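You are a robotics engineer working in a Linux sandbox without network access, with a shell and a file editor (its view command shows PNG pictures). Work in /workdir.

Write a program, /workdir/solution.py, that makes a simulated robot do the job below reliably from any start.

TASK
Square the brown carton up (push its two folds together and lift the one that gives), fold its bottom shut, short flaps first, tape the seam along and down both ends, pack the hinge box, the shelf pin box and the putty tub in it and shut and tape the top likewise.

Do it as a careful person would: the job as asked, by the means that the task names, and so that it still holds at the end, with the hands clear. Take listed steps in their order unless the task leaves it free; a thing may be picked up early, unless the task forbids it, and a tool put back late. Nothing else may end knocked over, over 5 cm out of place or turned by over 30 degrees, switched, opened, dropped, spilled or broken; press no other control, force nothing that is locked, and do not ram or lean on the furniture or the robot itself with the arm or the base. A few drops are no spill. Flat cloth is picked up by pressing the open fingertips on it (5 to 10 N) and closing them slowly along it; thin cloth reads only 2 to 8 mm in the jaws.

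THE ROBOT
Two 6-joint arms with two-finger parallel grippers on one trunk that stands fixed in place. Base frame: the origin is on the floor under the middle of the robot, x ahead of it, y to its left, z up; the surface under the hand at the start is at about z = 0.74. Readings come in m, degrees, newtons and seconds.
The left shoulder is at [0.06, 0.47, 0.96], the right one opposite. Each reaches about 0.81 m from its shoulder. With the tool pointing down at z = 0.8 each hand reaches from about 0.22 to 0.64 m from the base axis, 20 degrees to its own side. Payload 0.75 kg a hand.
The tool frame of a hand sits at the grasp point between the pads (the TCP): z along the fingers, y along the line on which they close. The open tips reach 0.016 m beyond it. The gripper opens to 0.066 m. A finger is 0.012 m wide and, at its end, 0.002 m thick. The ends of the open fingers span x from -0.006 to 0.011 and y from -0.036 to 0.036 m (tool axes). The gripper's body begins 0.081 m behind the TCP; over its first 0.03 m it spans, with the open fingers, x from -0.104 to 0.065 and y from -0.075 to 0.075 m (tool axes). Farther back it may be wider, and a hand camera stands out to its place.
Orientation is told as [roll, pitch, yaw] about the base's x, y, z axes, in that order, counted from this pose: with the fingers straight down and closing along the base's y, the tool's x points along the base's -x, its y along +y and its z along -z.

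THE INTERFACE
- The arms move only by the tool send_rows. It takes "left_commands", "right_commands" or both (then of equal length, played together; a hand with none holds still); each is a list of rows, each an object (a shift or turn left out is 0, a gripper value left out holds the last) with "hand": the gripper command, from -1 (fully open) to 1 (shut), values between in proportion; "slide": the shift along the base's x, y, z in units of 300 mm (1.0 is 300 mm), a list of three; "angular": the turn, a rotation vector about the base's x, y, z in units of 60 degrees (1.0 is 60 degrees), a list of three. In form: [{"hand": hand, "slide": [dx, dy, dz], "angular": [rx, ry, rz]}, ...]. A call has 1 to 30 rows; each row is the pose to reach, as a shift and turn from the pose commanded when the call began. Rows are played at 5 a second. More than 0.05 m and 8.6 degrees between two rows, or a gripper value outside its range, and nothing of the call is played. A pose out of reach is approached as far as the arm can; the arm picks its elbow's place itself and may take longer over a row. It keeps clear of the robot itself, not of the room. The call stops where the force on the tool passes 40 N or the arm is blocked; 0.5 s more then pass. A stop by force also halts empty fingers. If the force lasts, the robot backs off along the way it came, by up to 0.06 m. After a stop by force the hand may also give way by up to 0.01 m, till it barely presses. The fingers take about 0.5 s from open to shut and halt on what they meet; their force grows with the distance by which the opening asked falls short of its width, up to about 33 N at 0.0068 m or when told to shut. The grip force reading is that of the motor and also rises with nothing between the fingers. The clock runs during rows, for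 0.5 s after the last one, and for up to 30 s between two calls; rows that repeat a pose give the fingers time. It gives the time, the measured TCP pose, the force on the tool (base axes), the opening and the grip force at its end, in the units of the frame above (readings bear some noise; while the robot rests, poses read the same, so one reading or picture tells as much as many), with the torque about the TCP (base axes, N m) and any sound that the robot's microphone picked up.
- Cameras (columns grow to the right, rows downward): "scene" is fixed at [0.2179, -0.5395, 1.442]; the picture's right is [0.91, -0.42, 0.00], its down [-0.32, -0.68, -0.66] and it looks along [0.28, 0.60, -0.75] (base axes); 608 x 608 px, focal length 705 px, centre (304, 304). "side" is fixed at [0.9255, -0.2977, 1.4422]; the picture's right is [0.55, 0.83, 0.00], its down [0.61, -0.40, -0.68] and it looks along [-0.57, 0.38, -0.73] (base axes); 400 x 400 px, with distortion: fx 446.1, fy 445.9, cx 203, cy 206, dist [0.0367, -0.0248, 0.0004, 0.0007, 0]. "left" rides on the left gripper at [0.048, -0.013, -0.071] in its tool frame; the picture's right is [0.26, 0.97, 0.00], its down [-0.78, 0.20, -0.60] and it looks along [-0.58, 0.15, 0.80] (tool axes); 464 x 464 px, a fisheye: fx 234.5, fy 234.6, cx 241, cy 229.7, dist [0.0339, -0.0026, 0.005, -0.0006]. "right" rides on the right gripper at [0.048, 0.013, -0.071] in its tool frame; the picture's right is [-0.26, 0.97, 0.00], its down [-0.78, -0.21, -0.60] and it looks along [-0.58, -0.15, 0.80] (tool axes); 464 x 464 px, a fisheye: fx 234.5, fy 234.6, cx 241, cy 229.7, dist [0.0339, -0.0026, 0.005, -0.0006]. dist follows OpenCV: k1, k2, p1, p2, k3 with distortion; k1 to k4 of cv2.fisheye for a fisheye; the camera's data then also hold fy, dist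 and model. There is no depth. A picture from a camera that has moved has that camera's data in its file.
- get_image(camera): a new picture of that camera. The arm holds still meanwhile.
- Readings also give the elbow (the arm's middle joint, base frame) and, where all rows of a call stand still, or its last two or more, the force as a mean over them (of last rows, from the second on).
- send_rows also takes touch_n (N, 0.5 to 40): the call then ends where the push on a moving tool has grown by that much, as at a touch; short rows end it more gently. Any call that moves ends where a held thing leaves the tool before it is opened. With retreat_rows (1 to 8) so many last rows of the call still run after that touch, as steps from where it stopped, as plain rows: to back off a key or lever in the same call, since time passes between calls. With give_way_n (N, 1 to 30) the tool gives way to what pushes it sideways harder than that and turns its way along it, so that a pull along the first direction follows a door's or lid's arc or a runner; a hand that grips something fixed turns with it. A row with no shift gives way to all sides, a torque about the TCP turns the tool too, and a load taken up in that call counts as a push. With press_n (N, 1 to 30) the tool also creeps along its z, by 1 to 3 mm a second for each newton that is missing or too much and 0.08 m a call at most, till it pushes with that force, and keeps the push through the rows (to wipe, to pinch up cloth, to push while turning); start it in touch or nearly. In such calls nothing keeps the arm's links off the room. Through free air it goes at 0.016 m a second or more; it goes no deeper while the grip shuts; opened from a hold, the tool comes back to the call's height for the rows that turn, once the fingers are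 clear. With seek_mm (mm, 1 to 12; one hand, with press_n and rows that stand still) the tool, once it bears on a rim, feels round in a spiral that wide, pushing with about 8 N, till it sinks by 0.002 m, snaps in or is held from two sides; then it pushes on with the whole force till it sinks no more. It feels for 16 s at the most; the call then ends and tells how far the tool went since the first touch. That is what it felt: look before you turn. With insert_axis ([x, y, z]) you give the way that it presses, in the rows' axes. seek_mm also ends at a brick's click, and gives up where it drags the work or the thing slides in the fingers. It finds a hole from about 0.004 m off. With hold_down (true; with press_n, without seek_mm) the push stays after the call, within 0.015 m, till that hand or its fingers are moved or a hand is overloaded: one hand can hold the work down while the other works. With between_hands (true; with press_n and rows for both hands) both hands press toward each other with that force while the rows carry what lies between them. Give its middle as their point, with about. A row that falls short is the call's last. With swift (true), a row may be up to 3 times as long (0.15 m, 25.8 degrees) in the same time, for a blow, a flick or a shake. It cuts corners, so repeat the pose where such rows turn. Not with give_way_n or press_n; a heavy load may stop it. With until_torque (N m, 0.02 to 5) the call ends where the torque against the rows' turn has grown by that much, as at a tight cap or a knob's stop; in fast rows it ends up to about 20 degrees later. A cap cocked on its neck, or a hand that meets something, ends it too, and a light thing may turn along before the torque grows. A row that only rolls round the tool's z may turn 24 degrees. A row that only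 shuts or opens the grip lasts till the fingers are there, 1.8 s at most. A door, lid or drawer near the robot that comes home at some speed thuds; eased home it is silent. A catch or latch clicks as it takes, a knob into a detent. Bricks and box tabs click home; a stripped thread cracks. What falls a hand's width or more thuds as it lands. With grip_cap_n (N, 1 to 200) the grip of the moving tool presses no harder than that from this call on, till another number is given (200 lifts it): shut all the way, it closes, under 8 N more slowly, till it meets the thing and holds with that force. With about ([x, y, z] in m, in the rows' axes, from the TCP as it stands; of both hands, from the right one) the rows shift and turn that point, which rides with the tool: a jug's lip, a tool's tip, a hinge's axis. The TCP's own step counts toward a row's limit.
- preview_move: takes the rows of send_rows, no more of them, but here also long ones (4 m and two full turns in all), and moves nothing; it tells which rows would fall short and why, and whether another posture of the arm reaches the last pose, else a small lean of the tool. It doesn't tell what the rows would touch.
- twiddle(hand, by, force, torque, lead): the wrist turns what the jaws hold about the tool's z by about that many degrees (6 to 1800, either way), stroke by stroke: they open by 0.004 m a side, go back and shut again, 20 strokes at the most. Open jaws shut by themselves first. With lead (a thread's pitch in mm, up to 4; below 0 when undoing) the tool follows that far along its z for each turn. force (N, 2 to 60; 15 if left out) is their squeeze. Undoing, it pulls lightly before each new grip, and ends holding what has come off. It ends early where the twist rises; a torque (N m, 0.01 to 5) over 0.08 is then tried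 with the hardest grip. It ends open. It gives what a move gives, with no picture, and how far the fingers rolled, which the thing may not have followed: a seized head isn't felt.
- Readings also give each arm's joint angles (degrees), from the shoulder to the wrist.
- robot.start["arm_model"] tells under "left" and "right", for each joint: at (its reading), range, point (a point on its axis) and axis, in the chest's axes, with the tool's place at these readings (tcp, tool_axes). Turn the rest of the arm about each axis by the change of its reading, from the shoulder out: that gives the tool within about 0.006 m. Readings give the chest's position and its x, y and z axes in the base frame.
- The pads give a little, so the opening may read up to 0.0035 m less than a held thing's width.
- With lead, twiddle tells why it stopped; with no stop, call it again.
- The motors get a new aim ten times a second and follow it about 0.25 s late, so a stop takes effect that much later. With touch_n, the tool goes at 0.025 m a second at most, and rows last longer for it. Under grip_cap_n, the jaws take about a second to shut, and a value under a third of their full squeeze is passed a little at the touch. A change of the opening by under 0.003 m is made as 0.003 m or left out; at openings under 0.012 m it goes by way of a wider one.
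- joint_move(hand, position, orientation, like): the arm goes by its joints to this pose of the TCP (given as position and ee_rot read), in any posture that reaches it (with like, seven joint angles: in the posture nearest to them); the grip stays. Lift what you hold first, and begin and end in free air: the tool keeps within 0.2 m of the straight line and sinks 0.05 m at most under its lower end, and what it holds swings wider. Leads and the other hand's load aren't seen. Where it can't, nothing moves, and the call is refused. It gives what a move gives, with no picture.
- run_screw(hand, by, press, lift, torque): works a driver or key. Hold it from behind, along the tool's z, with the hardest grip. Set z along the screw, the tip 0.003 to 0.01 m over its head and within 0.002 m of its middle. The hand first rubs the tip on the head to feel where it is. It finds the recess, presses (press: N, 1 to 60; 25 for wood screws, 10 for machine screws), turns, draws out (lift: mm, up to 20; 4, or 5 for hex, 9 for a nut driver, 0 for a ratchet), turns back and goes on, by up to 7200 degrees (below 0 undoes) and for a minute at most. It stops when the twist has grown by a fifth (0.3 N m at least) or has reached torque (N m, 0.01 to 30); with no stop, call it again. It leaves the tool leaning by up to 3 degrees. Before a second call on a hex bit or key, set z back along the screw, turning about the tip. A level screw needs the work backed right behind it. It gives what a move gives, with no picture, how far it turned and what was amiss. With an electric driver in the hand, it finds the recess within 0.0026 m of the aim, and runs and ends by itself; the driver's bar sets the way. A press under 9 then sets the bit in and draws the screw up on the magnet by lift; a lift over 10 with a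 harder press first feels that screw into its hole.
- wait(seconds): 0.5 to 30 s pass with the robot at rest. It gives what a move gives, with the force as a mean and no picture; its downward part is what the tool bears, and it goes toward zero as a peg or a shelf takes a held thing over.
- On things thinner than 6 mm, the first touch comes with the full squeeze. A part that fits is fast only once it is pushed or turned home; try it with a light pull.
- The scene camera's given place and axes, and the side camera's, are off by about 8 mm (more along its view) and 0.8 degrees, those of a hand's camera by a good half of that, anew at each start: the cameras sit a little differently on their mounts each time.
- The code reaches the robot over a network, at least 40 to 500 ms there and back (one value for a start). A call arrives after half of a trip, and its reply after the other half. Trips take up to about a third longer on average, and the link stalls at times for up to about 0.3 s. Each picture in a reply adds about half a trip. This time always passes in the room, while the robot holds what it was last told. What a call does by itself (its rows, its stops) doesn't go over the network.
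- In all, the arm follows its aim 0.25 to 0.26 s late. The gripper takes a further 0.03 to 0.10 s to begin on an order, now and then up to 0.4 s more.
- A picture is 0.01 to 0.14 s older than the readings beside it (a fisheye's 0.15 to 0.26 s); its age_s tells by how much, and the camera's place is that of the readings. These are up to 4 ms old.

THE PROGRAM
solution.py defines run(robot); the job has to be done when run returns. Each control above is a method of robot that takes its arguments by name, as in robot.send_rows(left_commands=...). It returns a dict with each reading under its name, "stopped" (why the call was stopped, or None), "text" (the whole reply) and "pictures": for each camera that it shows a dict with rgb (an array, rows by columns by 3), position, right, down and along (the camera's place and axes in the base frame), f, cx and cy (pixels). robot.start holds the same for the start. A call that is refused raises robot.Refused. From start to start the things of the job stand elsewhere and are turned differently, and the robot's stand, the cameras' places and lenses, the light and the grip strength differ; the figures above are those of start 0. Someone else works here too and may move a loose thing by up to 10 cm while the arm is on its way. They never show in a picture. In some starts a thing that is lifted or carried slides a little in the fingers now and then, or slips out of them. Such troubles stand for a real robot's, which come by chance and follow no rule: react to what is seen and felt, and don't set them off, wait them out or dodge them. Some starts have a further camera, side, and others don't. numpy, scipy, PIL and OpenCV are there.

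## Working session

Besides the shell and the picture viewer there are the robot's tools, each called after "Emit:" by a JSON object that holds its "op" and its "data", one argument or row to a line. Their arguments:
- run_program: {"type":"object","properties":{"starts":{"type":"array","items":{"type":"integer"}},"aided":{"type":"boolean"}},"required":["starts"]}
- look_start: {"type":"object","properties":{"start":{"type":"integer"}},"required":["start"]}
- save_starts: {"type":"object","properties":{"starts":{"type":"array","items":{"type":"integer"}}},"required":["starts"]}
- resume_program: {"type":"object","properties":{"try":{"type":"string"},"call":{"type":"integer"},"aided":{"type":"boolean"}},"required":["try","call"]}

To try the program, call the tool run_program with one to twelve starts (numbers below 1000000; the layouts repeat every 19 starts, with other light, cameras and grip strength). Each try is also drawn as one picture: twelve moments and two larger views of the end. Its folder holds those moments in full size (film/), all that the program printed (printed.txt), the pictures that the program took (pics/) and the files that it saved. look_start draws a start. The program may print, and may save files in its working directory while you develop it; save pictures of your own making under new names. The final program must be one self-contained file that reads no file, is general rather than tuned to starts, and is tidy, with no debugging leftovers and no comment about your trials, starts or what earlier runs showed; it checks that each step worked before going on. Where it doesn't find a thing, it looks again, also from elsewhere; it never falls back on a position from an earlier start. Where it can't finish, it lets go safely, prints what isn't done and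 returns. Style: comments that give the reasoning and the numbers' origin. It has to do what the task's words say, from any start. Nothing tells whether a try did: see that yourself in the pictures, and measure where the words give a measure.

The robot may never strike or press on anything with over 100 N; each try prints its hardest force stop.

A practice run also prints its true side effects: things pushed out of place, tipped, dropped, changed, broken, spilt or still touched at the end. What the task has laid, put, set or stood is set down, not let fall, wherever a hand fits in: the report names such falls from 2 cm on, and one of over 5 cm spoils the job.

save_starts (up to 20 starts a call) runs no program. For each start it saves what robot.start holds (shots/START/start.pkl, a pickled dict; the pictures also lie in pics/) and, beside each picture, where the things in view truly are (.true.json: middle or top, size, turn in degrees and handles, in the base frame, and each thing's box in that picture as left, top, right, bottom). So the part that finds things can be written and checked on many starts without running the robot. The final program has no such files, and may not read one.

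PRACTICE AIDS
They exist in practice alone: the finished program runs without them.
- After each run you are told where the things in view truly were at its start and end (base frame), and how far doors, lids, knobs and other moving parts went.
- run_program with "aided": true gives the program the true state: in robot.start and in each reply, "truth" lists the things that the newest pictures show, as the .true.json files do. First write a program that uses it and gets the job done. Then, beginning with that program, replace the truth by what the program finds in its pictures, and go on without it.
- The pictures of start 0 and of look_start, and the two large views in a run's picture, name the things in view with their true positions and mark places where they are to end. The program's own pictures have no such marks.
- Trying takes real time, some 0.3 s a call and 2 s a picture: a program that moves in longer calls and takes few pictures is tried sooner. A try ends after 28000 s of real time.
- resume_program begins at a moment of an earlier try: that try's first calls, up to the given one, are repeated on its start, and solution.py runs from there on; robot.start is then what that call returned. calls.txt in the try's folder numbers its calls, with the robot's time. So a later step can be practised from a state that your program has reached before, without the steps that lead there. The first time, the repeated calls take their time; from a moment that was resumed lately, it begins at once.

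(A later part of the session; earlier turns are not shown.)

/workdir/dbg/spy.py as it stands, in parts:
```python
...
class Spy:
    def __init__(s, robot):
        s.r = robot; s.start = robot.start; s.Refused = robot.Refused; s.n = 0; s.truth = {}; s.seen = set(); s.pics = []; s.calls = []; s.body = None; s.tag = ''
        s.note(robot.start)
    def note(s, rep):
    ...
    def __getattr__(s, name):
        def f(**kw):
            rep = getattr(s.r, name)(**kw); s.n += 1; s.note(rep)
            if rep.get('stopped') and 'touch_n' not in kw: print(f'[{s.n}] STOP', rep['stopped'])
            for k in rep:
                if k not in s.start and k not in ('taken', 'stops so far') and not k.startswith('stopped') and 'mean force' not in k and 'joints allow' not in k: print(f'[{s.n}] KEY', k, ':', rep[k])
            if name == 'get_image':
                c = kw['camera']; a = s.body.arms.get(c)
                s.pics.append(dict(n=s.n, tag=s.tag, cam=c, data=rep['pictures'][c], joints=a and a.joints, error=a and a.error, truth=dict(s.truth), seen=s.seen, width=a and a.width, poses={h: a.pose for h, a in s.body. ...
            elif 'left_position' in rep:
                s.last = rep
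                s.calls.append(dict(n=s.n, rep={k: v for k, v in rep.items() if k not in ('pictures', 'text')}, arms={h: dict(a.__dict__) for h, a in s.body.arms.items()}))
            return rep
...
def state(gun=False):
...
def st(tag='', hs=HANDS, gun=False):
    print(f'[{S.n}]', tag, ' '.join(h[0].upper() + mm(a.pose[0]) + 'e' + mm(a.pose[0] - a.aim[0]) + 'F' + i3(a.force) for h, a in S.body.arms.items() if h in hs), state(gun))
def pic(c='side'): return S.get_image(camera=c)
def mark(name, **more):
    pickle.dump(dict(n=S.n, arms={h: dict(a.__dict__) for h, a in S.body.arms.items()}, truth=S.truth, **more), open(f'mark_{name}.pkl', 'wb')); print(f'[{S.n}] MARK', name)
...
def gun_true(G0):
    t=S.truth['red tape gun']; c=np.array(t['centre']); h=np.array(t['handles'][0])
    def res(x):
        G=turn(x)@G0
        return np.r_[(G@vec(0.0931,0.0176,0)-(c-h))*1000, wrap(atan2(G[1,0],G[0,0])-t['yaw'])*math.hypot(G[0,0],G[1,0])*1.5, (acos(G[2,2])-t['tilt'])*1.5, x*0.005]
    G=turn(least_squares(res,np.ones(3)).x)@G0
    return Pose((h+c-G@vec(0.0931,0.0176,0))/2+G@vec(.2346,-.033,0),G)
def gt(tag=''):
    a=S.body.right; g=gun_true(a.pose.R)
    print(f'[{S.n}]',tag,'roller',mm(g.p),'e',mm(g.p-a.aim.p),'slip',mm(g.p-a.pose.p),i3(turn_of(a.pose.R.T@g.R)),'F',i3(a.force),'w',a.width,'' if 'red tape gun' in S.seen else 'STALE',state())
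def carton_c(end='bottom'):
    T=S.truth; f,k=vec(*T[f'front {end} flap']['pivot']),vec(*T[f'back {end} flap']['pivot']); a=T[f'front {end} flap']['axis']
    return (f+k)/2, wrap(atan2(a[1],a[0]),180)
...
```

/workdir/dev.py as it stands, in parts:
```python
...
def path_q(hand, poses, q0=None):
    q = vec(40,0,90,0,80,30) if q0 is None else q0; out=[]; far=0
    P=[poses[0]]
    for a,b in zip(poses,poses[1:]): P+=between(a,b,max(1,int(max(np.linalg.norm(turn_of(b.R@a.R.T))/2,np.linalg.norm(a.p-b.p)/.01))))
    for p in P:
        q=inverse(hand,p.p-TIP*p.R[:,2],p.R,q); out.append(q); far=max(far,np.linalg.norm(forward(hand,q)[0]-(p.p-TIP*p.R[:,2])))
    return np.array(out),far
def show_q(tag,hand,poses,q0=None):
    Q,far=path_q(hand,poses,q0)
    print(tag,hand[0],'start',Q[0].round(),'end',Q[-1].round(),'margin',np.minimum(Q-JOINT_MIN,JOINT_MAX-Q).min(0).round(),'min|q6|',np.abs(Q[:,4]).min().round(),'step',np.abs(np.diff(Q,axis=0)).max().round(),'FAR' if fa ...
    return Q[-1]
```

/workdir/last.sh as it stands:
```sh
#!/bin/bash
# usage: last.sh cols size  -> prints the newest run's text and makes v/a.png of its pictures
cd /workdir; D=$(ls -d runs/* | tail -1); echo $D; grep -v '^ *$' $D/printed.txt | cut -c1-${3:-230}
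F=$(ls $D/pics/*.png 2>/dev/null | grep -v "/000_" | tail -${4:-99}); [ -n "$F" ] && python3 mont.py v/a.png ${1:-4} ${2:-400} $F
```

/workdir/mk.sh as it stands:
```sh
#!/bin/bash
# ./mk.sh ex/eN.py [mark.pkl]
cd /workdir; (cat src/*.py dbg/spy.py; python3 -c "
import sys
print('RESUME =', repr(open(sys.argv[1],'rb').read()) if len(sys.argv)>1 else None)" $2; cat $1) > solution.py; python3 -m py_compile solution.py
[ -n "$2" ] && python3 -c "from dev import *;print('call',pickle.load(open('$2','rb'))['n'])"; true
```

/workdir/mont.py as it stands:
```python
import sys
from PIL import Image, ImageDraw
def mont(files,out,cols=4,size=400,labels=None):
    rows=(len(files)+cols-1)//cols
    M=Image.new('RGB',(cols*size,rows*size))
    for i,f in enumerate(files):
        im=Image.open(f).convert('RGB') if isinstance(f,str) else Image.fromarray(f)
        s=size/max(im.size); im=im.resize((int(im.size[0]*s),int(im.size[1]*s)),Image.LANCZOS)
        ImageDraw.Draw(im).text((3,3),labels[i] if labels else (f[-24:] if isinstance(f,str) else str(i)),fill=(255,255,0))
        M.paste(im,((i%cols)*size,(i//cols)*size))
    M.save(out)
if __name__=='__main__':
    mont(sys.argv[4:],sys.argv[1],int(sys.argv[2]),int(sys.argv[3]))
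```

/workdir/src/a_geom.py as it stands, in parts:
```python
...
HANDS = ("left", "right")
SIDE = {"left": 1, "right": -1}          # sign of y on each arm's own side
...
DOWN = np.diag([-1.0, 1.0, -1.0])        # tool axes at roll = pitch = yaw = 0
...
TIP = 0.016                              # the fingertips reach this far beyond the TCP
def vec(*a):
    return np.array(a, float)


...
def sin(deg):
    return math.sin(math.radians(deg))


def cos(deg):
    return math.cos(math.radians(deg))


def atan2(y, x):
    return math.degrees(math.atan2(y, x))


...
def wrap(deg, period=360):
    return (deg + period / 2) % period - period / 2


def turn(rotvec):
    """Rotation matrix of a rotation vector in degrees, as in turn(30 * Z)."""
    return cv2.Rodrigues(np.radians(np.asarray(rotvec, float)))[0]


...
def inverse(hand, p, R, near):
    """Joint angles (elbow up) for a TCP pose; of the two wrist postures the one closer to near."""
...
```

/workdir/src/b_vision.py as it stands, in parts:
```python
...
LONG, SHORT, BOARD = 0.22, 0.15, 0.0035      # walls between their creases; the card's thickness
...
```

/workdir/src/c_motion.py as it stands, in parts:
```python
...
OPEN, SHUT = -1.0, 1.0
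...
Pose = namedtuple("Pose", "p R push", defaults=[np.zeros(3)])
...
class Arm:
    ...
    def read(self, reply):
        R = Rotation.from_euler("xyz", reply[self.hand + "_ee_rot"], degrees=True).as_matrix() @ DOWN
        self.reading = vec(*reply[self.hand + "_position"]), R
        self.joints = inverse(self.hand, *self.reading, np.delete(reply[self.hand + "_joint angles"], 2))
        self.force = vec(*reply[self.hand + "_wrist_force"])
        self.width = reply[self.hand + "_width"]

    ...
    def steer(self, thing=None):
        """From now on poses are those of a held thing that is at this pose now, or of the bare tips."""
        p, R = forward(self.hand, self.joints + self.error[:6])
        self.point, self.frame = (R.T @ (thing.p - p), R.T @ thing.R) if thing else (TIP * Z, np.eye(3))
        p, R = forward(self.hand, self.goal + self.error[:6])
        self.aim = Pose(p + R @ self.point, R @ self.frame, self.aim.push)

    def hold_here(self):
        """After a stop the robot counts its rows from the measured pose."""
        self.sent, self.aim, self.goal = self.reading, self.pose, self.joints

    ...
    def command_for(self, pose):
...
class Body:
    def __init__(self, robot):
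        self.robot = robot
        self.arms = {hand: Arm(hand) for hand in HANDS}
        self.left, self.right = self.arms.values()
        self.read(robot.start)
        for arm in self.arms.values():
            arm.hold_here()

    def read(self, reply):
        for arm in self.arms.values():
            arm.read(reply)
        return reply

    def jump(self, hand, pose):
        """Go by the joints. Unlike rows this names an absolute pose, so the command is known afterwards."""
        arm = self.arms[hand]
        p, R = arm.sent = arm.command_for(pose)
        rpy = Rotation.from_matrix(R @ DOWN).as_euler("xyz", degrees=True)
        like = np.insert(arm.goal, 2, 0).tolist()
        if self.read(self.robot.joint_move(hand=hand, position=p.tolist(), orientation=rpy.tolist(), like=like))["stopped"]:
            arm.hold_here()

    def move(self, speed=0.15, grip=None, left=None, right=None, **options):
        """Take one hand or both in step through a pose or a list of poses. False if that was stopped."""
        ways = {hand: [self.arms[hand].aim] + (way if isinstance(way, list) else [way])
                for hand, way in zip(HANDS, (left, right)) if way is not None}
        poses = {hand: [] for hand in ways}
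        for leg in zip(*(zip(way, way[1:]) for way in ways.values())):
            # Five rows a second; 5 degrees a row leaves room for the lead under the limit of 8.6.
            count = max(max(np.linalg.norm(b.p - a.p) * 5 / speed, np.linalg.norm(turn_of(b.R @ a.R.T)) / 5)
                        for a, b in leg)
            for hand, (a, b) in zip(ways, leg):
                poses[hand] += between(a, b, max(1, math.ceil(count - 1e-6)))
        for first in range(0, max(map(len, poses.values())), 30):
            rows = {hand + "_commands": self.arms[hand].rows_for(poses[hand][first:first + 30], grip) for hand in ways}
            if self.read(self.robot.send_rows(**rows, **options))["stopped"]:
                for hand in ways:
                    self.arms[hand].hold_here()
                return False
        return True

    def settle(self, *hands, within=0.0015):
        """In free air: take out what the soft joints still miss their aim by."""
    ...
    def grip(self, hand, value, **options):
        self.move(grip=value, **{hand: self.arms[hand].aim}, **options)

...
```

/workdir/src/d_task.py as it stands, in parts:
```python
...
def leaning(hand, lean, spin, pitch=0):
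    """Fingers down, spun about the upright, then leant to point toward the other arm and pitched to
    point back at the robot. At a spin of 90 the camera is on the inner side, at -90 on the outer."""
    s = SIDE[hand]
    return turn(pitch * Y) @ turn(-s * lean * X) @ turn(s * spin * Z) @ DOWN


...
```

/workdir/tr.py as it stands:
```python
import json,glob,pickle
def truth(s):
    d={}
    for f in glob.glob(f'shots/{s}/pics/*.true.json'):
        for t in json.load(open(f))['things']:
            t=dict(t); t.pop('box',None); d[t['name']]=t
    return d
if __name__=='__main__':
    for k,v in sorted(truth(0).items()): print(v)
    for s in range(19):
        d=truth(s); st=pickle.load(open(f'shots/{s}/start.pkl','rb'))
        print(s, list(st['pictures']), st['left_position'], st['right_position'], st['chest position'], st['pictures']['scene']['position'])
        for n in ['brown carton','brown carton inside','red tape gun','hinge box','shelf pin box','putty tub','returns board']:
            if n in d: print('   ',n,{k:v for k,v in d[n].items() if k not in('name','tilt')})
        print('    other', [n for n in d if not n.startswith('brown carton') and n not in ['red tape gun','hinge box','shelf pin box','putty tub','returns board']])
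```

```bash
cd /workdir; python3 - <<'EOF'
s=open('src/c_motion.py').read()
s=s.replace('''                for hand in ways:
                    self.arms[hand].hold_here()
                return False''','''                for arm in self.arms.values():
                    arm.hold_here()
                return False''')
open('src/c_motion.py','w').write(s)
EOF
cat > src/e_shut.py <<'EOF'
# ---------------------------------------------------------------- folding
class Rim:
    """The standing carton's upper opening: origin in its middle at the long flaps' creases, y along the seam."""

    def __init__(self, middle, yaw):
        self.middle, self.yaw, self.R = middle, yaw, turn(yaw * Z)

    def pose(self, p, R, push=(0, 0, 0)):
        return Pose(self.middle + self.R @ p, self.R @ R, self.R @ push)


def on_long_flap(rim, hand, angle, push=0, off=0):
    """Shut tips on the outside of a long flap: the left hand has the far one, the right hand the near one."""
    s = SIDE[hand]
    R = turn(-60 * Z) @ leaning(hand, np.interp(angle, (0, 90), (50, 35)), 90)
    along, out = vec(-s * sin(angle), 0, cos(angle)), vec(s * cos(angle), 0, sin(angle))
    corner = max(-0.009 * R[:, 0] @ out, 0.003 * R[:, 0] @ out)
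    return rim.pose(s * (SHORT + BOARD) / 2 * X + 0.055 * along + (BOARD / 2 + corner + off) * out, R, -push * out)


def astride(rim, x, y, roll, push):
    return rim.pose(vec(x, y, 0.003), turn(roll * Y) @ leaning("left", 12, 90), -push * Z)


def fold_long_flaps(body, rim):
    ready = {hand: on_long_flap(rim, hand, 0, off=0.02) for hand in HANDS}
    body.move(grip=SHUT, **{hand: [pose._replace(p=pose.p + 0.05 * Z), pose] for hand, pose in ready.items()})
    body.settle(*HANDS)
    body.move(0.04, **{hand: [on_long_flap(rim, hand, a, 7) for a in range(0, 91, 10)] for hand in HANDS})
    st('shut')
    body.move(0.05, right=rim.pose(vec(-0.025, -0.06, 0.005), turn(-30 * Z) @ leaning("right", 50, 90), -8 * Z))
    body.move(0.05, left=astride(rim, 0.018, 0, 8, 8))
    body.move(0.04, OPEN, left=astride(rim, 0, 0, 8, 8))
    body.move(left=astride(rim, 0, 0, 0, 14))


# ---------------------------------------------------------------- the tape gun
ROLLER = vec(0.2346, -0.033, 0)


def upright(lean=0):
    """The gun's axes when it runs toward +y with its handle leaning ahead by so much."""
    return turn(-lean * X) @ turn(180 * Z) @ turn(90 * Y)


def take_gun(body, gun):
    R = gun.R @ turn(5 * Y) @ DOWN
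    p = gun.p + gun.R @ (vec(0.038, 0, -0.022) - ROLLER)
    body.move(grip=-0.2, right=Pose(p - 0.07 * R[:, 2], R))
    body.settle("right")
    body.move(0.05, right=Pose(p, R))
    body.settle("right")
    body.grip("right", SHUT)
    body.right.steer(gun)
    yaw = atan2(gun.R[1, 0], gun.R[0, 0])
    body.move(0.08, right=[Pose(gun.p - 0.13 * k * X, turn((yaw - (90 + yaw) * k * k) * Z) @ turn(90 * k * Y), 1.5 * Z)
                           for k in np.linspace(0.1, 1, 10)])


EOF
cat > ex/f9.py <<'EOF'
def main(b):
    b.move(**{h:[Pose(vec(.41,SIDE[h]*.11,1.03),leaning(h,0,0,-15)),Pose(vec(.36,SIDE[h]*.22,1.05),leaning(h,30,90))] for h in HANDS},grip=-.2)
    c=carton_c()[0]*(1,1,0); c1=vec(.36,-.025,0)
    def G(a,z): return Pose(c+(c1-c)*a/40+turn(a*Z)@vec(-.0767,0,z),turn(a*Z)@leaning('right',25,90))
    b.move(right=[G(0,1.02)]); b.settle('right'); b.move(right=G(0,.94),speed=.06); b.grip('right',SHUT)
    b.move(right=[G(a,.955) for a in range(0,41,10)]); b.move(right=G(40,.94),speed=.04); b.grip('right',-.2); b.move(right=G(40,1.03)); st('free',())
    c,yaw=carton_c(); rim=Rim(c,wrap(yaw-90,180)); print(c,rim.yaw)
    fold_long_flaps(b,rim)
    b.move(right=[b.right.aim._replace(p=b.right.aim.p+vec(0,-.08,.06),push=0*Z),Pose(vec(.34,-.33,.95),leaning('right',0,0))]); st('held',['left']); mark('held')
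    take_gun(b,gun_true(np.eye(3))); gt()
    b.move(right=[Pose(vec(.44,-.3,.86),b.right.aim.R,3*Z),Pose(vec(.47,-.2,.865),rim.R@upright(),3*Z)]); gt(); mark('gun')
    c,yaw=carton_c(); rim=Rim(c+.002*Z,wrap(yaw-90,180)); b.right.steer(gun_true(b.right.pose.R))
    def P(y,z,fy=0,fz=0,lean=0): return rim.pose(vec(0,y,z),upright(lean),vec(0,fy,3-fz))
    b.move(right=P(-.145,-.055)); b.settle('right'); gt('ready'); mark('ready',rim=rim)
    b.move(right=[P(-.126,-.055),P(-.126,-.055,4)],speed=.03); gt('press'); pic()
    for z in (-.04,-.02,0):
        b.move(right=P(-.126,z,4),speed=.03); gt(z)
    pic()
    b.move(right=[P(-.111-.014*cos(a),.013*sin(a),4*cos(a),6*sin(a)) for a in (30,60,90)],speed=.03); gt('top')
    b.move(right=P(-.08,.012,0,7),speed=.03); gt('in'); pic(); mark('in',rim=rim); print(list(S.truth)[14:])
EOF
./mk.sh ex/f9.py runs/027_start0/mark_short.pkl
```

```text
call 119
```

Emit:
{"op": "resume_program", "data": {
  "try": "027_start0",
  "call": 119,
  "aided": true
}}

```text
start 0: the program ran to its end; ended at 493 s after 40 calls; force stops 2, the hardest at 54 N; side effects: none; picture: runs/031_start0/film.png
truly, at the start (base frame, m): brown carton middle [0.38, -0.095, 0.742], turned 90.0 degrees; hinge box middle [0.45, 0.378, 0.77], turned -94.0 degrees; brown carton inside top [0.425, -0.095, 0.818], turned 90.0 degrees; shelf pin box middle [0.36, 0.38, 0.767], turned -86.0 degrees; putty tub middle [0.275, 0.381, 0.772], turned -91.0 degrees; brown carton front top flap middle [0.291, -0.095, 0.742], turned to 0.0 degrees (shut 90.0, open 0.0); brown carton back top flap middle [0.291, 0.055, 0.751], turned to 0.0 degrees (shut 90.0, open 0.0); brown carton left top flap middle [0.295, -0.13, 0.748], turned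 to 0.0 degrees (shut 90.0, open 0.0); brown carton back wall middle [0.38, 0.055, 0.751], turned to 178.0 degrees (shut 90.0, open 0.0); brown carton left wall middle [0.38, -0.13, 0.748], turned to 2.0 degrees (shut 90.0, open 0.0); returns board middle [0.365, 0.379, 0.746], turned -91.0 degrees; brown carton right top flap middle [0.295, 0.09, 0.744], turned to -0.0 degrees (shut 90.0, open 0.0); brown carton left bottom flap middle [0.465, -0.13, 0.748], turned to 0.0 degrees (shut 90.0, open 0.0); brown carton front bottom flap middle [0.469, -0.095, 0.742], turned to 0.0 degrees (shut 90.0, open 0.0); brown carton back bottom flap middle [0.469, 0.055, 0.751], turned to 0.0 degrees (shut 90.0, open 0.0); red tape gun middle [0.384, -0.331, 0.769], turned 11.0 degrees
truly, at the end (base frame, m): brown carton middle [0.309, -0.096, 0.866], turned 176.0 degrees; hinge box middle [0.45, 0.378, 0.77], turned -94.0 degrees; brown carton inside top [0.303, -0.173, 0.911], turned 176.0 degrees; shelf pin box middle [0.36, 0.38, 0.767], turned -86.0 degrees; putty tub middle [0.275, 0.381, 0.772], turned -91.0 degrees; brown carton front bottom flap middle [0.309, -0.097, 0.955], turned to 0.7 degrees (shut 90.0, open 0.0); brown carton left bottom flap middle [0.374, -0.177, 0.909], turned to 95.7 degrees (shut 90.0, open 0.0); brown carton front top flap middle [0.309, -0.097, 0.778], turned to 1.7 degrees (shut 90.0, open 0.0); brown carton left wall middle [0.411, -0.181, 0.866], turned to 87.4 degrees (shut 90.0, open 0.0); brown carton back bottom flap middle [0.292, -0.231, 0.951], turned to 27.7 degrees (shut 90.0, open 0.0); brown carton right bottom flap middle [0.226, -0.168, 0.91], turned to 95.0 degrees (shut 90.0, open 0.0); brown carton left top flap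 middle [0.411, -0.181, 0.782], turned to 1.2 degrees (shut 90.0, open 0.0); brown carton right wall middle [0.188, -0.164, 0.866], turned to 87.4 degrees (shut 90.0, open 0.0); brown carton back wall middle [0.291, -0.249, 0.866], turned to 92.6 degrees (shut 90.0, open 0.0); brown carton right top flap middle [0.189, -0.164, 0.782], turned to 1.3 degrees (shut 90.0, open 0.0); brown carton back top flap middle [0.291, -0.248, 0.778], turned to 0.9 degrees (shut 90.0, open 0.0)
truly, parts that move: brown carton front top flap turns from 90 (shut) to 0 (open) degrees: 0 at the start, -0.8 to 1.7 on the way, 1.7 at the end; brown carton back top flap turns from 90 (shut) to 0 (open) degrees: 0 at the start, 0 to 9.6 on the way, 0.9 at the end; brown carton left top flap turns from 90 (shut) to 0 (open) degrees: 0 at the start, 0 to 1.4 on the way, 1.2 at the end; brown carton back wall turns from 90 (shut) to 0 (open) degrees: 178 at the start, 90.2 to 178 on the way, 92.6 at the end; brown carton left wall turns from 90 (shut) to 0 (open) degrees: 2 at the start, 2 to 89.8 on the way, 87.4 at the end; brown carton right top flap turns from 90 (shut) to 0 (open) degrees: -0 at the start, -0 to 1.6 on the way, 1.3 at the end; brown carton left bottom flap turns from 90 (shut) to 0 (open) degrees: 0 at the start, 0 to 115.7 on the way, 95.7 at the end; brown carton front bottom flap turns from 90 (shut) to 0 (open) degrees: 0 at the start, 0 to 1.4 on the way, 0.7 at the end
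```

```bash
cd /workdir && ./last.sh 3 500 200 3
```

```text
runs/031_start0
[128] free  W=87 carton(421 17 866) y130.0 t90
[ 0.36  -0.03   0.917] 40.53915174148344
[134] shut L(378 -11 909)e(1 5 -11)F(-5 6 0) R(343 -48 915)e(-0 -3 -5)F(-1 -3 3) BB=71 BT=4 W=87 carton(371 -25 866) y130.0 t90
[136] LIMIT left (53 36 63 13 64 169) (54 36 62 11 65 175) (374 -18 920)
[136] KEY left hand out of reach, approached as far as the arm can : row 12 (row 12: joint 6 at its end (1 is at the shoulder); short by 0.002 m and 4.0 degrees)
[137] KEY left hand out of reach, approached as far as the arm can : row 2 (row 2: joint 6 at its end (1 is at the shoulder); short by 0.008 m and 1.0 degrees)
[138] KEY left hand out of reach, approached as far as the arm can : row 1 (row 1: joint 6 at its end (1 is at the shoulder); short by 0.003 m and 2.0 degrees)
[139] held L(370 -15 904)e(10 15 -16)F(-1 2 0) BB=33 W=89 carton(348 -164 921) y137.0 t112
[139] MARK held
[140] STOP stopped in row 5 (right hand): the force on the tool passed its limit at 54 N (the readings are from after the stop); the commanded pose is now the measured one
[141] STOP stopped in row 6 (right hand): the force on the tool passed its limit at 44 N (the readings are from after the stop); the commanded pose is now the measured one
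[143] LIMIT right (11 42 46 23 121 42) (10 46 41 27 124 46) (465 -357 769)
[143] KEY right hand out of reach, approached as far as the arm can : row 16 (row 16: joint 5 at its end (1 is at the shoulder); short by 0.012 m and 5.0 degrees)
[144]  roller (540 -366 769) e (136 -9 -0) slip (125 -12 22) (-24 -51 37) F (8 0 -1) w 0.0  BB=28 FT=2 W=87 carton(309 -96 866) y176.0 t90
[145] KEY right hand out of reach, approached as far as the arm can : row 4 (row 4: joint 5 at its end (1 is at the shoulder); short by 0.011 m and 0.0 degrees)
[145]  roller (540 -366 769) e (70 -166 -96) slip (83 -69 -73) (-24 -48 37) F (-10 -1 -4) w 0.0 STALE BB=28 FT=2 W=87 carton(309 -96 866) y176.0 t90
[145] MARK gun
[146] KEY right hand out of reach, approached as far as the arm can : row 1 (row 1: joint 5 at its end (1 is at the shoulder); short by 0.021 m and 4.0 degrees)
[150] ready roller (540 -366 769) e (95 -182 -95) slip (39 3 40) (-4 -7 3) F (11 0 1) w 0.0  BB=28 FT=2 W=87 carton(309 -96 866) y176.0 t90
[150] MARK ready
[151] press roller (540 -366 769) e (114 -183 -95) slip (48 -12 25) (-3 -5 -0) F (9 1 -0) w 0.0  BB=28 FT=2 W=87 carton(309 -96 866) y176.0 t90
[153] -0.04 roller (540 -366 769) e (114 -183 -110) slip (45 -12 -0) (-3 -4 -0) F (-9 -1 -3) w 0.0 STALE BB=28 FT=2 W=87 carton(309 -96 866) y176.0 t90
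[154] KEY right hand out of reach, approached as far as the arm can : row 4 (row 4: joint 5 at its end (1 is at the shoulder); short by 0.007 m and 0.0 degrees)
[154] -0.02 roller (540 -366 769) e (114 -183 -130) slip (44 -12 -14) (-3 -4 -0) F (-9 -1 -3) w 0.0 STALE BB=28 FT=2 W=87 carton(309 -96 866) y176.0 t90
[155] KEY right hand out of reach, approached as far as the arm can : row 2 (row 2: joint 5 at its end (1 is at the shoulder); short by 0.006 m and 0.0 degrees)
[155] 0 roller (540 -366 769) e (114 -183 -150) slip (44 -12 -14) (-3 -4 -0) F (4 -0 0) w 0.0 STALE BB=28 FT=2 W=87 carton(309 -96 866) y176.0 t90
[157] top roller (540 -366 769) e (129 -184 -163) slip (53 1 -26) (-1 -3 2) F (11 0 3) w 0.0 STALE BB=28 FT=2 W=87 carton(309 -96 866) y176.0 t90
[158] in roller (540 -366 769) e (160 -187 -162) slip (81 0 -28) (-0 -3 2) F (9 2 1) w 0.0 STALE BB=28 FT=2 W=87 carton(309 -96 866) y176.0 t90
[159] MARK in
['back bottom flap', 'red tape gun', 'carton leaflet', 'right wall', 'right bottom flap']
```

View /workdir/v/a.png

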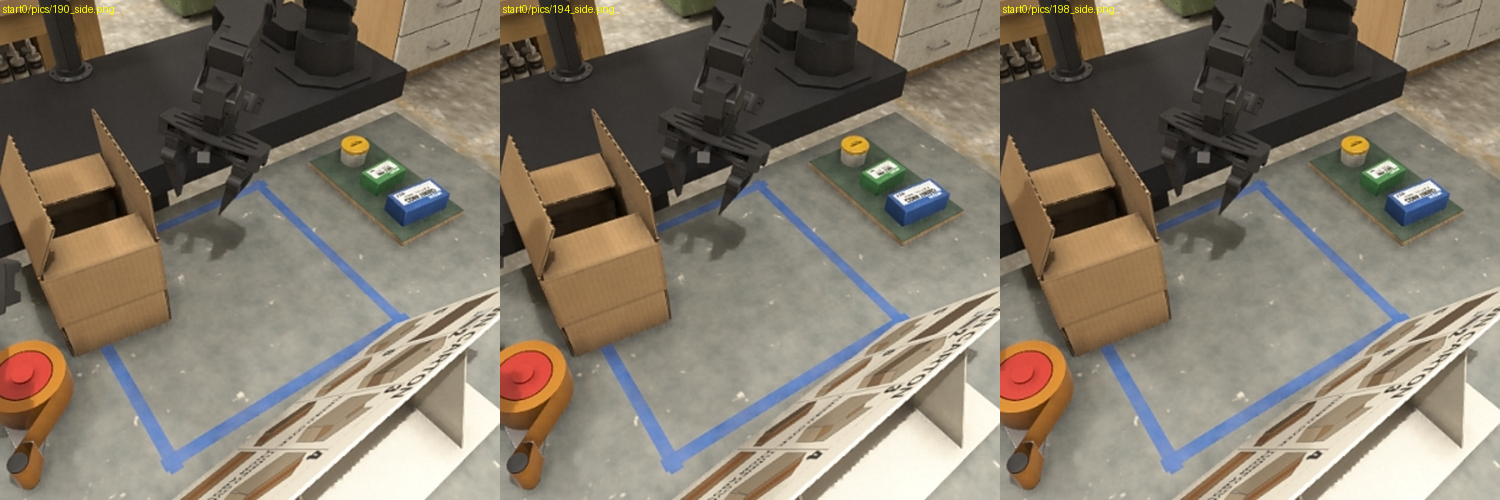

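```bash
cd /workdir; python3 - <<'EOF'
s=open('src/e_shut.py').read()
i=s.index('def on_long_flap'); j=s.index('# ---------------------------------------------------------------- the tape gun')
s=s[:i]+'''def at_long_flap(rim, hand, angle, push=0, off=0):
    """One fingertip braces the wall under the crease; the other sweeps the flap as the hand rolls about it."""
    s = SIDE[hand]
    along, out = vec(-s * sin(angle), 0, cos(angle)), vec(s * cos(angle), 0, sin(angle))
    brace = vec(s * (SHORT / 2 + BOARD + off), 0, np.interp(angle, (50, 90), (-0.009, 0.002)))
    R = turn(s * (90 - angle) * Y) @ leaning(hand, 50, -90)
    return rim.pose(brace + 0.034 * along + 0.007 * out, R, -push * out)


def on_top(rim, hand, x, y, roll, push):
    return rim.pose(vec(x, y, 0.008), turn(roll * Y) @ leaning(hand, 45, -90), -push * Z)


def fold_long_flaps(body, rim):
    ready = {hand: at_long_flap(rim, hand, 0, off=0.02) for hand in HANDS}
    body.move(grip=OPEN, **{hand: [pose._replace(p=pose.p + 0.12 * Z), pose] for hand, pose in ready.items()})
    body.settle(*HANDS)
    body.move(0.04, **{hand: [at_long_flap(rim, hand, a, min(a, 5)) for a in range(0, 91, 5)] for hand in HANDS})
    st('shut')
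    body.move(0.04, SHUT, left=on_top(rim, "left", 0.018, 0.01, 0, 7), right=on_top(rim, "right", -0.02, -0.04, 0, 7))
    st('closed')
    body.move(left=on_top(rim, "left", 0.018, 0, 8, 8))
    body.move(0.04, OPEN, left=on_top(rim, "left", 0, 0, 8, 8))
    body.move(left=on_top(rim, "left", 0, 0, 0, 14))


'''+s[j:]
s=s.replace("(90 + yaw) * k * k","(110 + yaw) * k")
open('src/e_shut.py','w').write(s)
s=open('ex/f9.py').read()
s=s.replace("    fold_long_flaps(b,rim)\n","    b.move(**{h:[Pose(c+vec(0,SIDE[h]*.2,.15),leaning(h,50,sp)) for sp in (45,0)] for h in HANDS}); mark('yawed'); fold_long_flaps(b,rim)\n")
s=s.replace("; mark('held')\n","; mark('held')\n    if min(S.truth[k+' bottom flap']['now'] for k in ('front','back'))<80: return\n")
open('ex/f9.py','w').write(s)
EOF
cat > t9.py <<'EOF'
from dev import *
GR=turn(5*Y)@DOWN
def H(p,G): return Pose(p+G@(vec(.038,0,-.022)-ROLLER),G@GR)
for yaw,g in ((11,vec(.53,-.354,.769)),(0,vec(.575,-.354,.769)),(20,vec(.50,-.24,.769))):
  P=[H(g+vec(-.13*k,0,0),turn((yaw-(110+yaw)*k)*Z)@turn(90*k*Y)) for k in np.linspace(0,1,11)]
  q=show_q('up','right',P+[H(vec(.47,-.2,.865),turn(40*Z)@upright())])
rim=Rim(vec(.36,-.03,.917),40)
for h in HANDS: show_q('fold',h,[Pose(rim.middle+vec(0,SIDE[h]*.2,.15),leaning(h,50,0))]+[at_long_flap(rim,h,a) for a in range(0,91,5)]+[on_top(rim,h,0,0,0,0)])
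EOF
python3 t9.py
```

```text
up r start [ 22.  20. 130.   2.  35.   9.] end [ 23.   6. 128. 158.  51.  16.] margin [148.  40.  44.  17.  34. 122.] min|q6| 35.0 step 4.0 
up r start [ 24.  27. 116.   3.  42.  21.] end [ 23.   6. 128. 158.  51.  16.] margin [149.  33.  48.  17.  36. 115.] min|q6| 42.0 step 5.0 
up r start [ 37.  22. 125.   2.  37.  15.] end [ 23.   6. 128. 158.  51.  16.] margin [133.  37.  41.  17.  42. 115.] min|q6| 37.0 step 3.0 
fold l start [ 24.  -5. 106.  51.  64.   7.] end [ 62.  22.  96. -26.  20.  33.] margin [113.  33.  67.  60.  57. 112.] min|q6| 8.0 step 16.0 
fold r start [ 14.  -8. 110.  51.  72.  -0.] end [  39.   36.   71.   46.   79. -103.] margin [136.  34.  34.  42.  47.  -5.] min|q6| 35.0 step 357.0 
```

```bash
cd /workdir; python3 - <<'EOF'
s=open('src/e_shut.py').read()
i=s.index('    body.move(0.04, SHUT, left=on_top'); j=s.index('# ---------------------------------------------------------------- the tape gun')
s=s[:i]+'''    body.read(body.robot.wait(seconds=5))
    body.move(0.06, **{hand: [at_long_flap(rim, hand, a, off=0.003) for a in range(90, 39, -10)] for hand in HANDS})
    body.move(**{hand: arm.aim._replace(p=arm.aim.p + 0.04 * Z + 0.03 * SIDE[hand] * rim.R @ X) for hand, arm in body.arms.items()})


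'''+s[j:]
s=s.replace('''def on_top(rim, hand, x, y, roll, push):
    return rim.pose(vec(x, y, 0.008), turn(roll * Y) @ leaning(hand, 45, -90), -push * Z)''','''def astride(rim, y, z, push=0):
    return rim.pose(vec(0, y, z + 0.007), leaning("left", 30, -90), -push * Z)''')
s=s.replace("R = gun.R @ turn(5 * Y) @ DOWN","R = gun.R @ turn(8 * Y) @ turn(180 * Z) @ DOWN").replace("vec(0.038, 0, -0.022)","vec(0.043, 0, -0.022)")
open('src/e_shut.py','w').write(s)
EOF
cat > t9.py <<'EOF'
from dev import *
from tr import truth
GR=turn(8*Y)@turn(180*Z)@DOWN
def H(p,G): return Pose(p+G@(vec(.043,0,-.022)-ROLLER),G@GR)
for s in range(19):
    g=truth(s).get('red tape gun')
    if not g: continue
    yaw=g['yaw']; G=turn(yaw*Z); p=vec(*g['centre'])+G@(ROLLER-vec(.0931,.0176,0)); h=H(p,G)
    print(s,yaw,h.p[:2],inverse('right',h.p-TIP*h.R[:,2],h.R,vec(22,20,130,0,35,-170))[3:].round(),end=';')
print()
rim=Rim(vec(.36,-.03,.917),40)
for h in HANDS:
    Q,_=path_q(h,[Pose(rim.middle+vec(0,SIDE[h]*.2,.15),leaning(h,50,0))]+[at_long_flap(rim,h,a) for a in range(0,91,5)]); print(h,*Q[::14,2:].round())
EOF
python3 t9.py
```

```text
0 11.0 [ 0.34 -0.36] [   2.   40. -172.];1 7.0 [ 0.35 -0.28] [   5.   45. -160.];2 9.0 [ 0.31 -0.29] [   5.   41. -159.];5 5.0 [ 0.39 -0.35] [   3.   46. -169.];6 4.0 [ 0.34 -0.29] [   5.   43. -158.];10 21.0 [ 0.38 -0.33] [   0.   46. -178.];11 1.0 [ 0.37 -0.32] [   5.   45. -160.];14 -1.0 [ 0.36 -0.32] [   5.   43. -158.];17 8.0 [ 0.33 -0.34] [   4.   40. -166.];
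left [106.  51.  64.   7.] [109. 100.  60. -40.] [102. 106.  55. -58.] [103.  87.  27. -62.] [102. -31.  10.  34.]
right [110.  51.  72.  -0.] [121.  56.  55. -28.] [132.  73.  39. -68.] [ 140.  106.   36. -126.] [ 144.  129.   49. -177.] [143. 133.  65. 148.] [137. 127.  74. 120.] [130. 112.  60. 139.] [ 111.   74.   55. -159.] [  86.   52.   76. -111.]
```

```bash
cd /workdir; python3 - <<'EOF'
s=open('src/c_motion.py').read()
s=s.replace('''    def jump(self, hand, pose):''','''    def jump(self, hand, pose, wrist=None):''')
s=s.replace('''        arm = self.arms[hand]
        p, R = arm.sent = arm.command_for(pose)
        rpy''','''        arm = self.arms[hand]
        if wrist:
            arm.goal = np.r_[arm.goal[:3], wrist]
        p, R = arm.sent = arm.command_for(pose)
        rpy''')
open('src/c_motion.py','w').write(s)
s=open('src/e_shut.py').read()
s=s.replace("leaning(hand, 50, -90)",'''leaning(hand, np.interp(angle, (30, 90), (50, 40 - 10 * s)), -90 * s)''')
s=s.replace("R = gun.R @ turn(8 * Y) @ turn(180 * Z) @ DOWN","R = gun.R @ turn(6 * X) @ turn(8 * Y) @ turn(180 * Z) @ DOWN")
s=s.replace('''    body.move(grip=-0.2, right=Pose(p - 0.07 * R[:, 2], R))
''','''    body.jump("right", Pose(p + 0.17 * Z, turn(10 * X) @ R), (-170, -60, 10))
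    body.move(grip=-0.2, right=Pose(p - 0.07 * R[:, 2], R))
''')
open('src/e_shut.py','w').write(s)
s=open('ex/f9.py').read()
i=s.index("    b.move(**{h:[Pose(c+vec(0,SIDE[h]*.2,.15)"); j=s.index("    take_gun(")
s=s[:i]+'''    b.move(**{h:[Pose(c+vec(0,SIDE[h]*.2,.15),leaning(h,50,90-SIDE[h]*sp)) for sp in (30,60)] for h in HANDS}); mark('yawed'); fold_long_flaps(b,rim); st('roof')
    b.move(right=[Pose(vec(.34,-.3,1.0),leaning('right',40,90))]); c,yaw=carton_c(); rim=Rim(c,wrap(yaw-90,180))
    b.move(left=astride(rim,0,.07)); b.settle('left'); b.move(.04,left=[astride(rim,0,.04),astride(rim,0,.002,14)]); st('held',['left']); mark('held')
    if min(S.truth[k+' bottom flap']['now'] for k in ('front','back'))<80: return
'''+s[j:]
s=s.replace("; mark('gun')\n","; mark('gun')\n    if b.right.width<.015: return\n")
open('ex/f9.py','w').write(s)
EOF
cat > t9.py <<'EOF'
from dev import *
GR=turn(6*X)@turn(8*Y)@turn(180*Z)@DOWN
def H(p,G): return Pose(p+G@(vec(.043,0,-.022)-ROLLER),G@GR)
rim=Rim(vec(.36,-.03,.917),40)
for yaw,g in ((11,vec(.53,-.354,.769)),):
  P=[H(g+vec(-.13*k,0,0),turn((yaw-(110+yaw)*k)*Z)@turn(90*k*Y)) for k in np.linspace(0,1,11)]
  q=show_q('up','right',[Pose(P[0].p+.17*Z,turn(10*X)@P[0].R)]+P+[H(vec(.47,-.2,.865),turn(40*Z)@upright())],vec(22,20,130,-170,-40,10))
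  show_q('tape','right',[H(*rim.pose(vec(0,y,z),upright(b))[:2]) for y,z,b in ((-.14,-.055,0),(-.125,.012,0),(.11,.012,0),(.125,0,30),(.125,-.05,48))],q)
for h in HANDS:
    show_q('fold',h,[Pose(rim.middle+vec(0,SIDE[h]*.2,.15),leaning(h,50,90-SIDE[h]*60))]+[at_long_flap(rim,h,a) for a in range(0,91,5)])
show_q('hold','left',[astride(rim,0,.07),astride(rim,0,0)])
EOF
python3 t9.py; ./mk.sh ex/f9.py runs/027_start0/mark_short.pkl
```

```text
up r start [  11.   -2.  120. -163.  -70.   -8.] end [ 27.   8. 129.  -8. -56.   6.] margin [148.  41.  41.   6.  12. 128.] min|q6| 39.0 step 4.0 
tape r start [ 39.  11. 126.   6. -55.  -4.] end [ 90.  42.  80.  56. -62. -94.] margin [ 85.  28.  52. 116.  43.  81.] min|q6| 42.0 step 3.0 
fold l start [ 24.  -5. 106.  51.  64.  37.] end [56. 26. 82. -4. 43.  8.] margin [119.  33.  65.  60.  57. 114.] min|q6| 33.0 step 5.0 
fold r start [ 14.  -8. 110.  51.  72. 150.] end [37. 29. 86. 52. 76. 69.] margin [138.  41.  36.  48.  50.  25.] min|q6| 42.0 step 5.0 
hold l start [61. 24. 71. -7. 55. 13.] end [61. 27. 80. -8. 44. 15.] margin [114.  43.  69. 167.  71. 160.] min|q6| 44.0 step 2.0 
call 119
```

Emit:
{"op": "resume_program", "data": {
  "try": "027_start0",
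  "call": 119,
  "aided": true
}}

```text
start 0: the program ran to its end; ended at 525 s after 45 calls; force stops 0; side effects: return carton back bottom is still touched; return carton front bottom is still touched; carton tape gun is still touched; picture: runs/032_start0/film.png
truly, at the start (base frame, m): brown carton middle [0.38, -0.095, 0.742], turned 90.0 degrees; hinge box middle [0.45, 0.378, 0.77], turned -94.0 degrees; brown carton inside top [0.425, -0.095, 0.818], turned 90.0 degrees; shelf pin box middle [0.36, 0.38, 0.767], turned -86.0 degrees; putty tub middle [0.275, 0.381, 0.772], turned -91.0 degrees; brown carton front top flap middle [0.291, -0.095, 0.742], turned to 0.0 degrees (shut 90.0, open 0.0); brown carton back top flap middle [0.291, 0.055, 0.751], turned to 0.0 degrees (shut 90.0, open 0.0); brown carton left top flap middle [0.295, -0.13, 0.748], turned to 0.0 degrees (shut 90.0, open 0.0); brown carton back wall middle [0.38, 0.055, 0.751], turned to 178.0 degrees (shut 90.0, open 0.0); brown carton left wall middle [0.38, -0.13, 0.748], turned to 2.0 degrees (shut 90.0, open 0.0); returns board middle [0.365, 0.379, 0.746], turned -91.0 degrees; brown carton right top flap middle [0.295, 0.09, 0.744], turned to -0.0 degrees (shut 90.0, open 0.0); brown carton left bottom flap middle [0.465, -0.13, 0.748], turned to 0.0 degrees (shut 90.0, open 0.0); brown carton front bottom flap middle [0.469, -0.095, 0.742], turned to 0.0 degrees (shut 90.0, open 0.0); brown carton back bottom flap middle [0.469, 0.055, 0.751], turned to 0.0 degrees (shut 90.0, open 0.0); red tape gun middle [0.384, -0.331, 0.769], turned 11.0 degrees
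truly, at the end (base frame, m): brown carton middle [0.418, 0.021, 0.866], turned 131.0 degrees; hinge box middle [0.45, 0.378, 0.77], turned -94.0 degrees; brown carton inside top [0.36, -0.03, 0.911], turned 131.0 degrees; shelf pin box middle [0.36, 0.38, 0.767], turned -86.0 degrees; putty tub middle [0.275, 0.381, 0.772], turned -91.0 degrees; brown carton front bottom flap middle [0.389, -0.004, 0.917], turned to 90.6 degrees (shut 90.0, open 0.0); brown carton back bottom flap middle [0.328, -0.052, 0.917], turned to 90.5 degrees (shut 90.0, open 0.0); brown carton right bottom flap middle [0.31, 0.027, 0.909], turned to 96.0 degrees (shut 90.0, open 0.0); red tape gun middle [0.46, -0.149, 1.068], turned -63.0 degrees; brown carton left bottom flap middle [0.408, -0.083, 0.909], turned to 96.3 degrees (shut 90.0, open 0.0); brown carton back wall middle [0.299, -0.077, 0.866], turned to 91.6 degrees (shut 90.0, open 0.0); brown carton right wall middle [0.286, 0.057, 0.866], turned to 88.4 degrees (shut 90.0, open 0.0); brown carton left wall middle [0.432, -0.113, 0.866], turned to 88.4 degrees (shut 90.0, open 0.0); brown carton front top flap middle [0.418, 0.02, 0.778], turned to 1.1 degrees (shut 90.0, open 0.0); brown carton back top flap middle [0.3, -0.076, 0.778], turned to 1.5 degrees (shut 90.0, open 0.0); brown carton left top flap middle [0.432, -0.113, 0.782], turned to -0.0 degrees (shut 90.0, open 0.0)
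truly, parts that move: brown carton front top flap turns from 90 (shut) to 0 (open) degrees: 0 at the start, -1.4 to 1.3 on the way, 1.1 at the end; brown carton back top flap turns from 90 (shut) to 0 (open) degrees: 0 at the start, 0 to 4.3 on the way, 1.5 at the end; brown carton left top flap turns from 90 (shut) to 0 (open) degrees: 0 at the start, 0 to 0 on the way, -0 at the end; brown carton back wall turns from 90 (shut) to 0 (open) degrees: 178 at the start, 91.5 to 178 on the way, 91.6 at the end; brown carton left wall turns from 90 (shut) to 0 (open) degrees: 2 at the start, 2 to 88.5 on the way, 88.4 at the end; brown carton right top flap turns from 90 (shut) to 0 (open) degrees: -0 at the start, -0 to -0 on the way, 0 at the end; brown carton left bottom flap turns from 90 (shut) to 0 (open) degrees: 0 at the start, 0 to 96.5 on the way, 96.3 at the end; brown carton front bottom flap turns from 90 (shut) to 0 (open) degrees: 0 at the start, 0 to 90.6 on the way, 90.6 at the end
```

```bash
cd /workdir && ./last.sh 3 500 200 3
```

```text
runs/032_start0
[129] free  W=88 carton(423 20 866) y130.0 t90
[ 0.362 -0.027  0.917] 39.73230287195577
[130] MARK yawed
[136] shut L(405 8 926)e(9 7 0)F(-1 5 5) R(327 -56 924)e(-1 -0 -2)F(-4 -4 3) BB=88 FB=87 BT=4 W=88 carton(417 19 866) y131.0 t90
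[139] roof L(437 36 974)e(2 2 -5)F(-0 0 -3) R(289 -90 978)e(-0 -2 -0)F(3 3 -1) BB=51 FB=50 BT=2 W=88 carton(418 20 866) y131.0 t90
[146] held L(358 -28 923)e(-0 0 -3)F(3 -4 14) BT=2 W=88 carton(418 21 866) y131.0 t90
[146] MARK held
[152]  roller (406 -351 766) e (3 2 -3) slip (7 4 -1) (4 2 1) F (2 1 -3) w 0.0217  BT=2 W=88 carton(418 21 866) y131.0 t90
[153]  roller (476 -203 861) e (6 -3 -4) slip (7 -3 -1) (-2 1 1) F (-4 -2 -4) w 0.0217  W=88 carton(418 21 866) y131.0 t90
[153] MARK gun
[155] ready roller (454 -137 863) e (1 2 -1) slip (0 1 1) (1 -0 -0) F (-4 -2 -2) w 0.0217  W=88 carton(418 21 866) y131.0 t90
[155] MARK ready
[156] press roller (444 -120 863) e (3 4 -1) slip (3 3 -1) (4 0 -0) F (-2 -5 -2) w 0.0217  W=88 carton(418 21 866) y131.0 t90
[158] -0.04 roller (442 -121 874) e (1 3 -5) slip (3 3 -0) (4 0 -0) F (3 -1 -10) w 0.0217  W=88 carton(418 21 866) y131.0 t90
[159] -0.02 roller (440 -123 892) e (-1 1 -7) slip (2 2 -1) (2 0 -0) F (3 -0 -10) w 0.0217  W=88 carton(418 21 866) y131.0 t90
[160] 0 roller (440 -123 914) e (-1 1 -5) slip (1 1 -0) (2 -0 0) F (2 -0 -9) w 0.0217  W=88 carton(418 21 866) y131.0 t90
[162] top roller (438 -124 917) e (7 -11 -15) slip (3 3 -0) (4 0 -0) F (2 0 -8) w 0.0217  W=88 carton(418 21 866) y131.0 t90
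[163] KEY heard : rip
[163] in roller (437 -122 921) e (26 -33 -10) slip (5 -3 -2) (1 0 2) F (-0 -8 0) w 0.0219  W=88 carton(418 21 866) y131.0 t90
[164] MARK in
['back bottom flap', 'red tape gun', 'carton leaflet', 'right wall', 'right bottom flap']
```

```bash
cd /workdir; python3 - <<'EOF'
import cv2,glob,numpy as np
F=sorted(glob.glob('/workdir/runs/032_start0/pics/*side.png'))[-3:]
cv2.imwrite('/workdir/v/a.png',np.hstack([cv2.resize(cv2.imread(f)[110:310,50:250],(440,440),interpolation=cv2.INTER_CUBIC) for f in F]))
EOF
```

```text
(no output)
```

View /workdir/v/a.png

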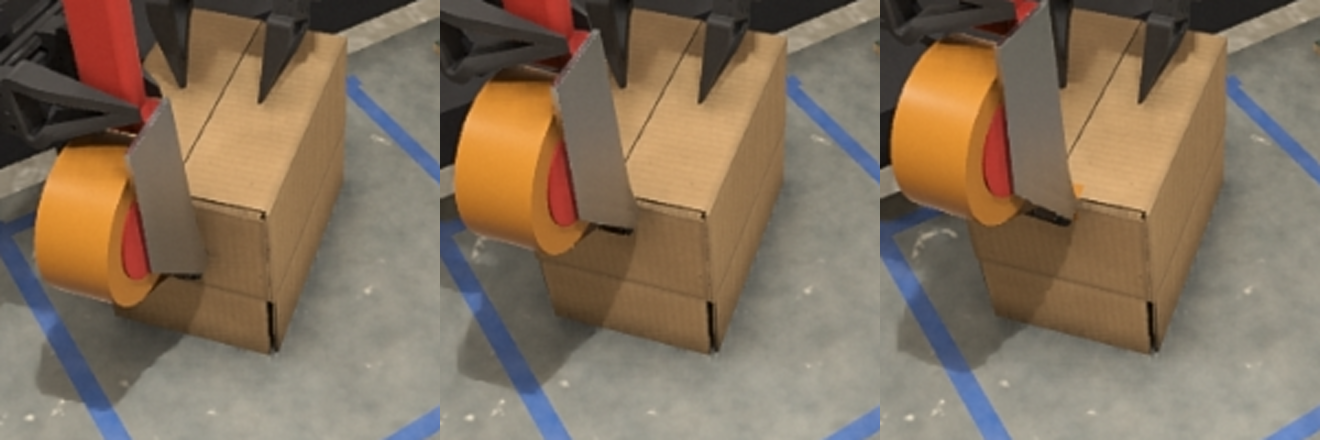

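```bash
cd /workdir; python3 - <<'EOF'
s=open('dbg/spy.py').read()
s=s.replace("s.tag = ''\n","s.tag = ''; s.heard = []\n").replace("            for k in rep:\n","            if rep.get('heard'): s.heard.append(rep['heard'])\n            for k in rep:\n")
s=s.replace("'' if 'red tape gun' in S.seen else 'STALE',state())","'' if 'red tape gun' in S.seen else 'STALE','' if state()==S.__dict__.get('was') else state()); S.was=state()")
open('dbg/spy.py','w').write(s)
EOF
cat > crop.py <<'EOF'
import cv2,glob,sys,numpy as np
d=sorted(glob.glob('/workdir/runs/*'))[-1]; n,x,y,w=map(int,sys.argv[1:5]); cam=sys.argv[5] if len(sys.argv)>5 else 'side'
F=sorted(glob.glob(d+f'/pics/*{cam}.png'))[-n:]; s=400 if n<=4 else 330
I=[cv2.resize(cv2.imread(f)[y:y+w,x:x+w],(s,s),interpolation=cv2.INTER_CUBIC) for f in F]; c=min(4,len(I)); I+=[I[0]*0]*(-len(I)%c)
cv2.imwrite('/workdir/v/a.png',np.vstack([np.hstack(I[i:i+c]) for i in range(0,len(I),c)]))
EOF
cat > ex/f10.py <<'EOF'
def main(b):
    rim=M['rim']
    def P(y,z,fy=0,fz=0,lean=0): return rim.pose(vec(0,y,z),upright(lean),vec(0,fy,3-fz))
    for lean,F in ((0,8),(-30,4),(-30,8),(-55,4),(-55,8)):
        b.move(right=P(-.145,-.055,0,0,lean))
        b.move(right=[P(-.126,-.055,0,0,lean),P(-.126,-.055,F,0,lean)],speed=.03); gt((lean,F))
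        b.move(right=P(-.126,-.03,F,-4,lean),speed=.03); gt('up')
        b.move(right=P(-.15,-.01,0,0,lean),speed=.03); gt('off'); pic()
        if S.heard: break
    b.move(right=P(-.16,.03,0,0,lean),speed=.03); gt('away'); pic(); pic('scene')
EOF
./mk.sh ex/f10.py runs/032_start0/mark_ready.pkl
```

```text
call 155
```

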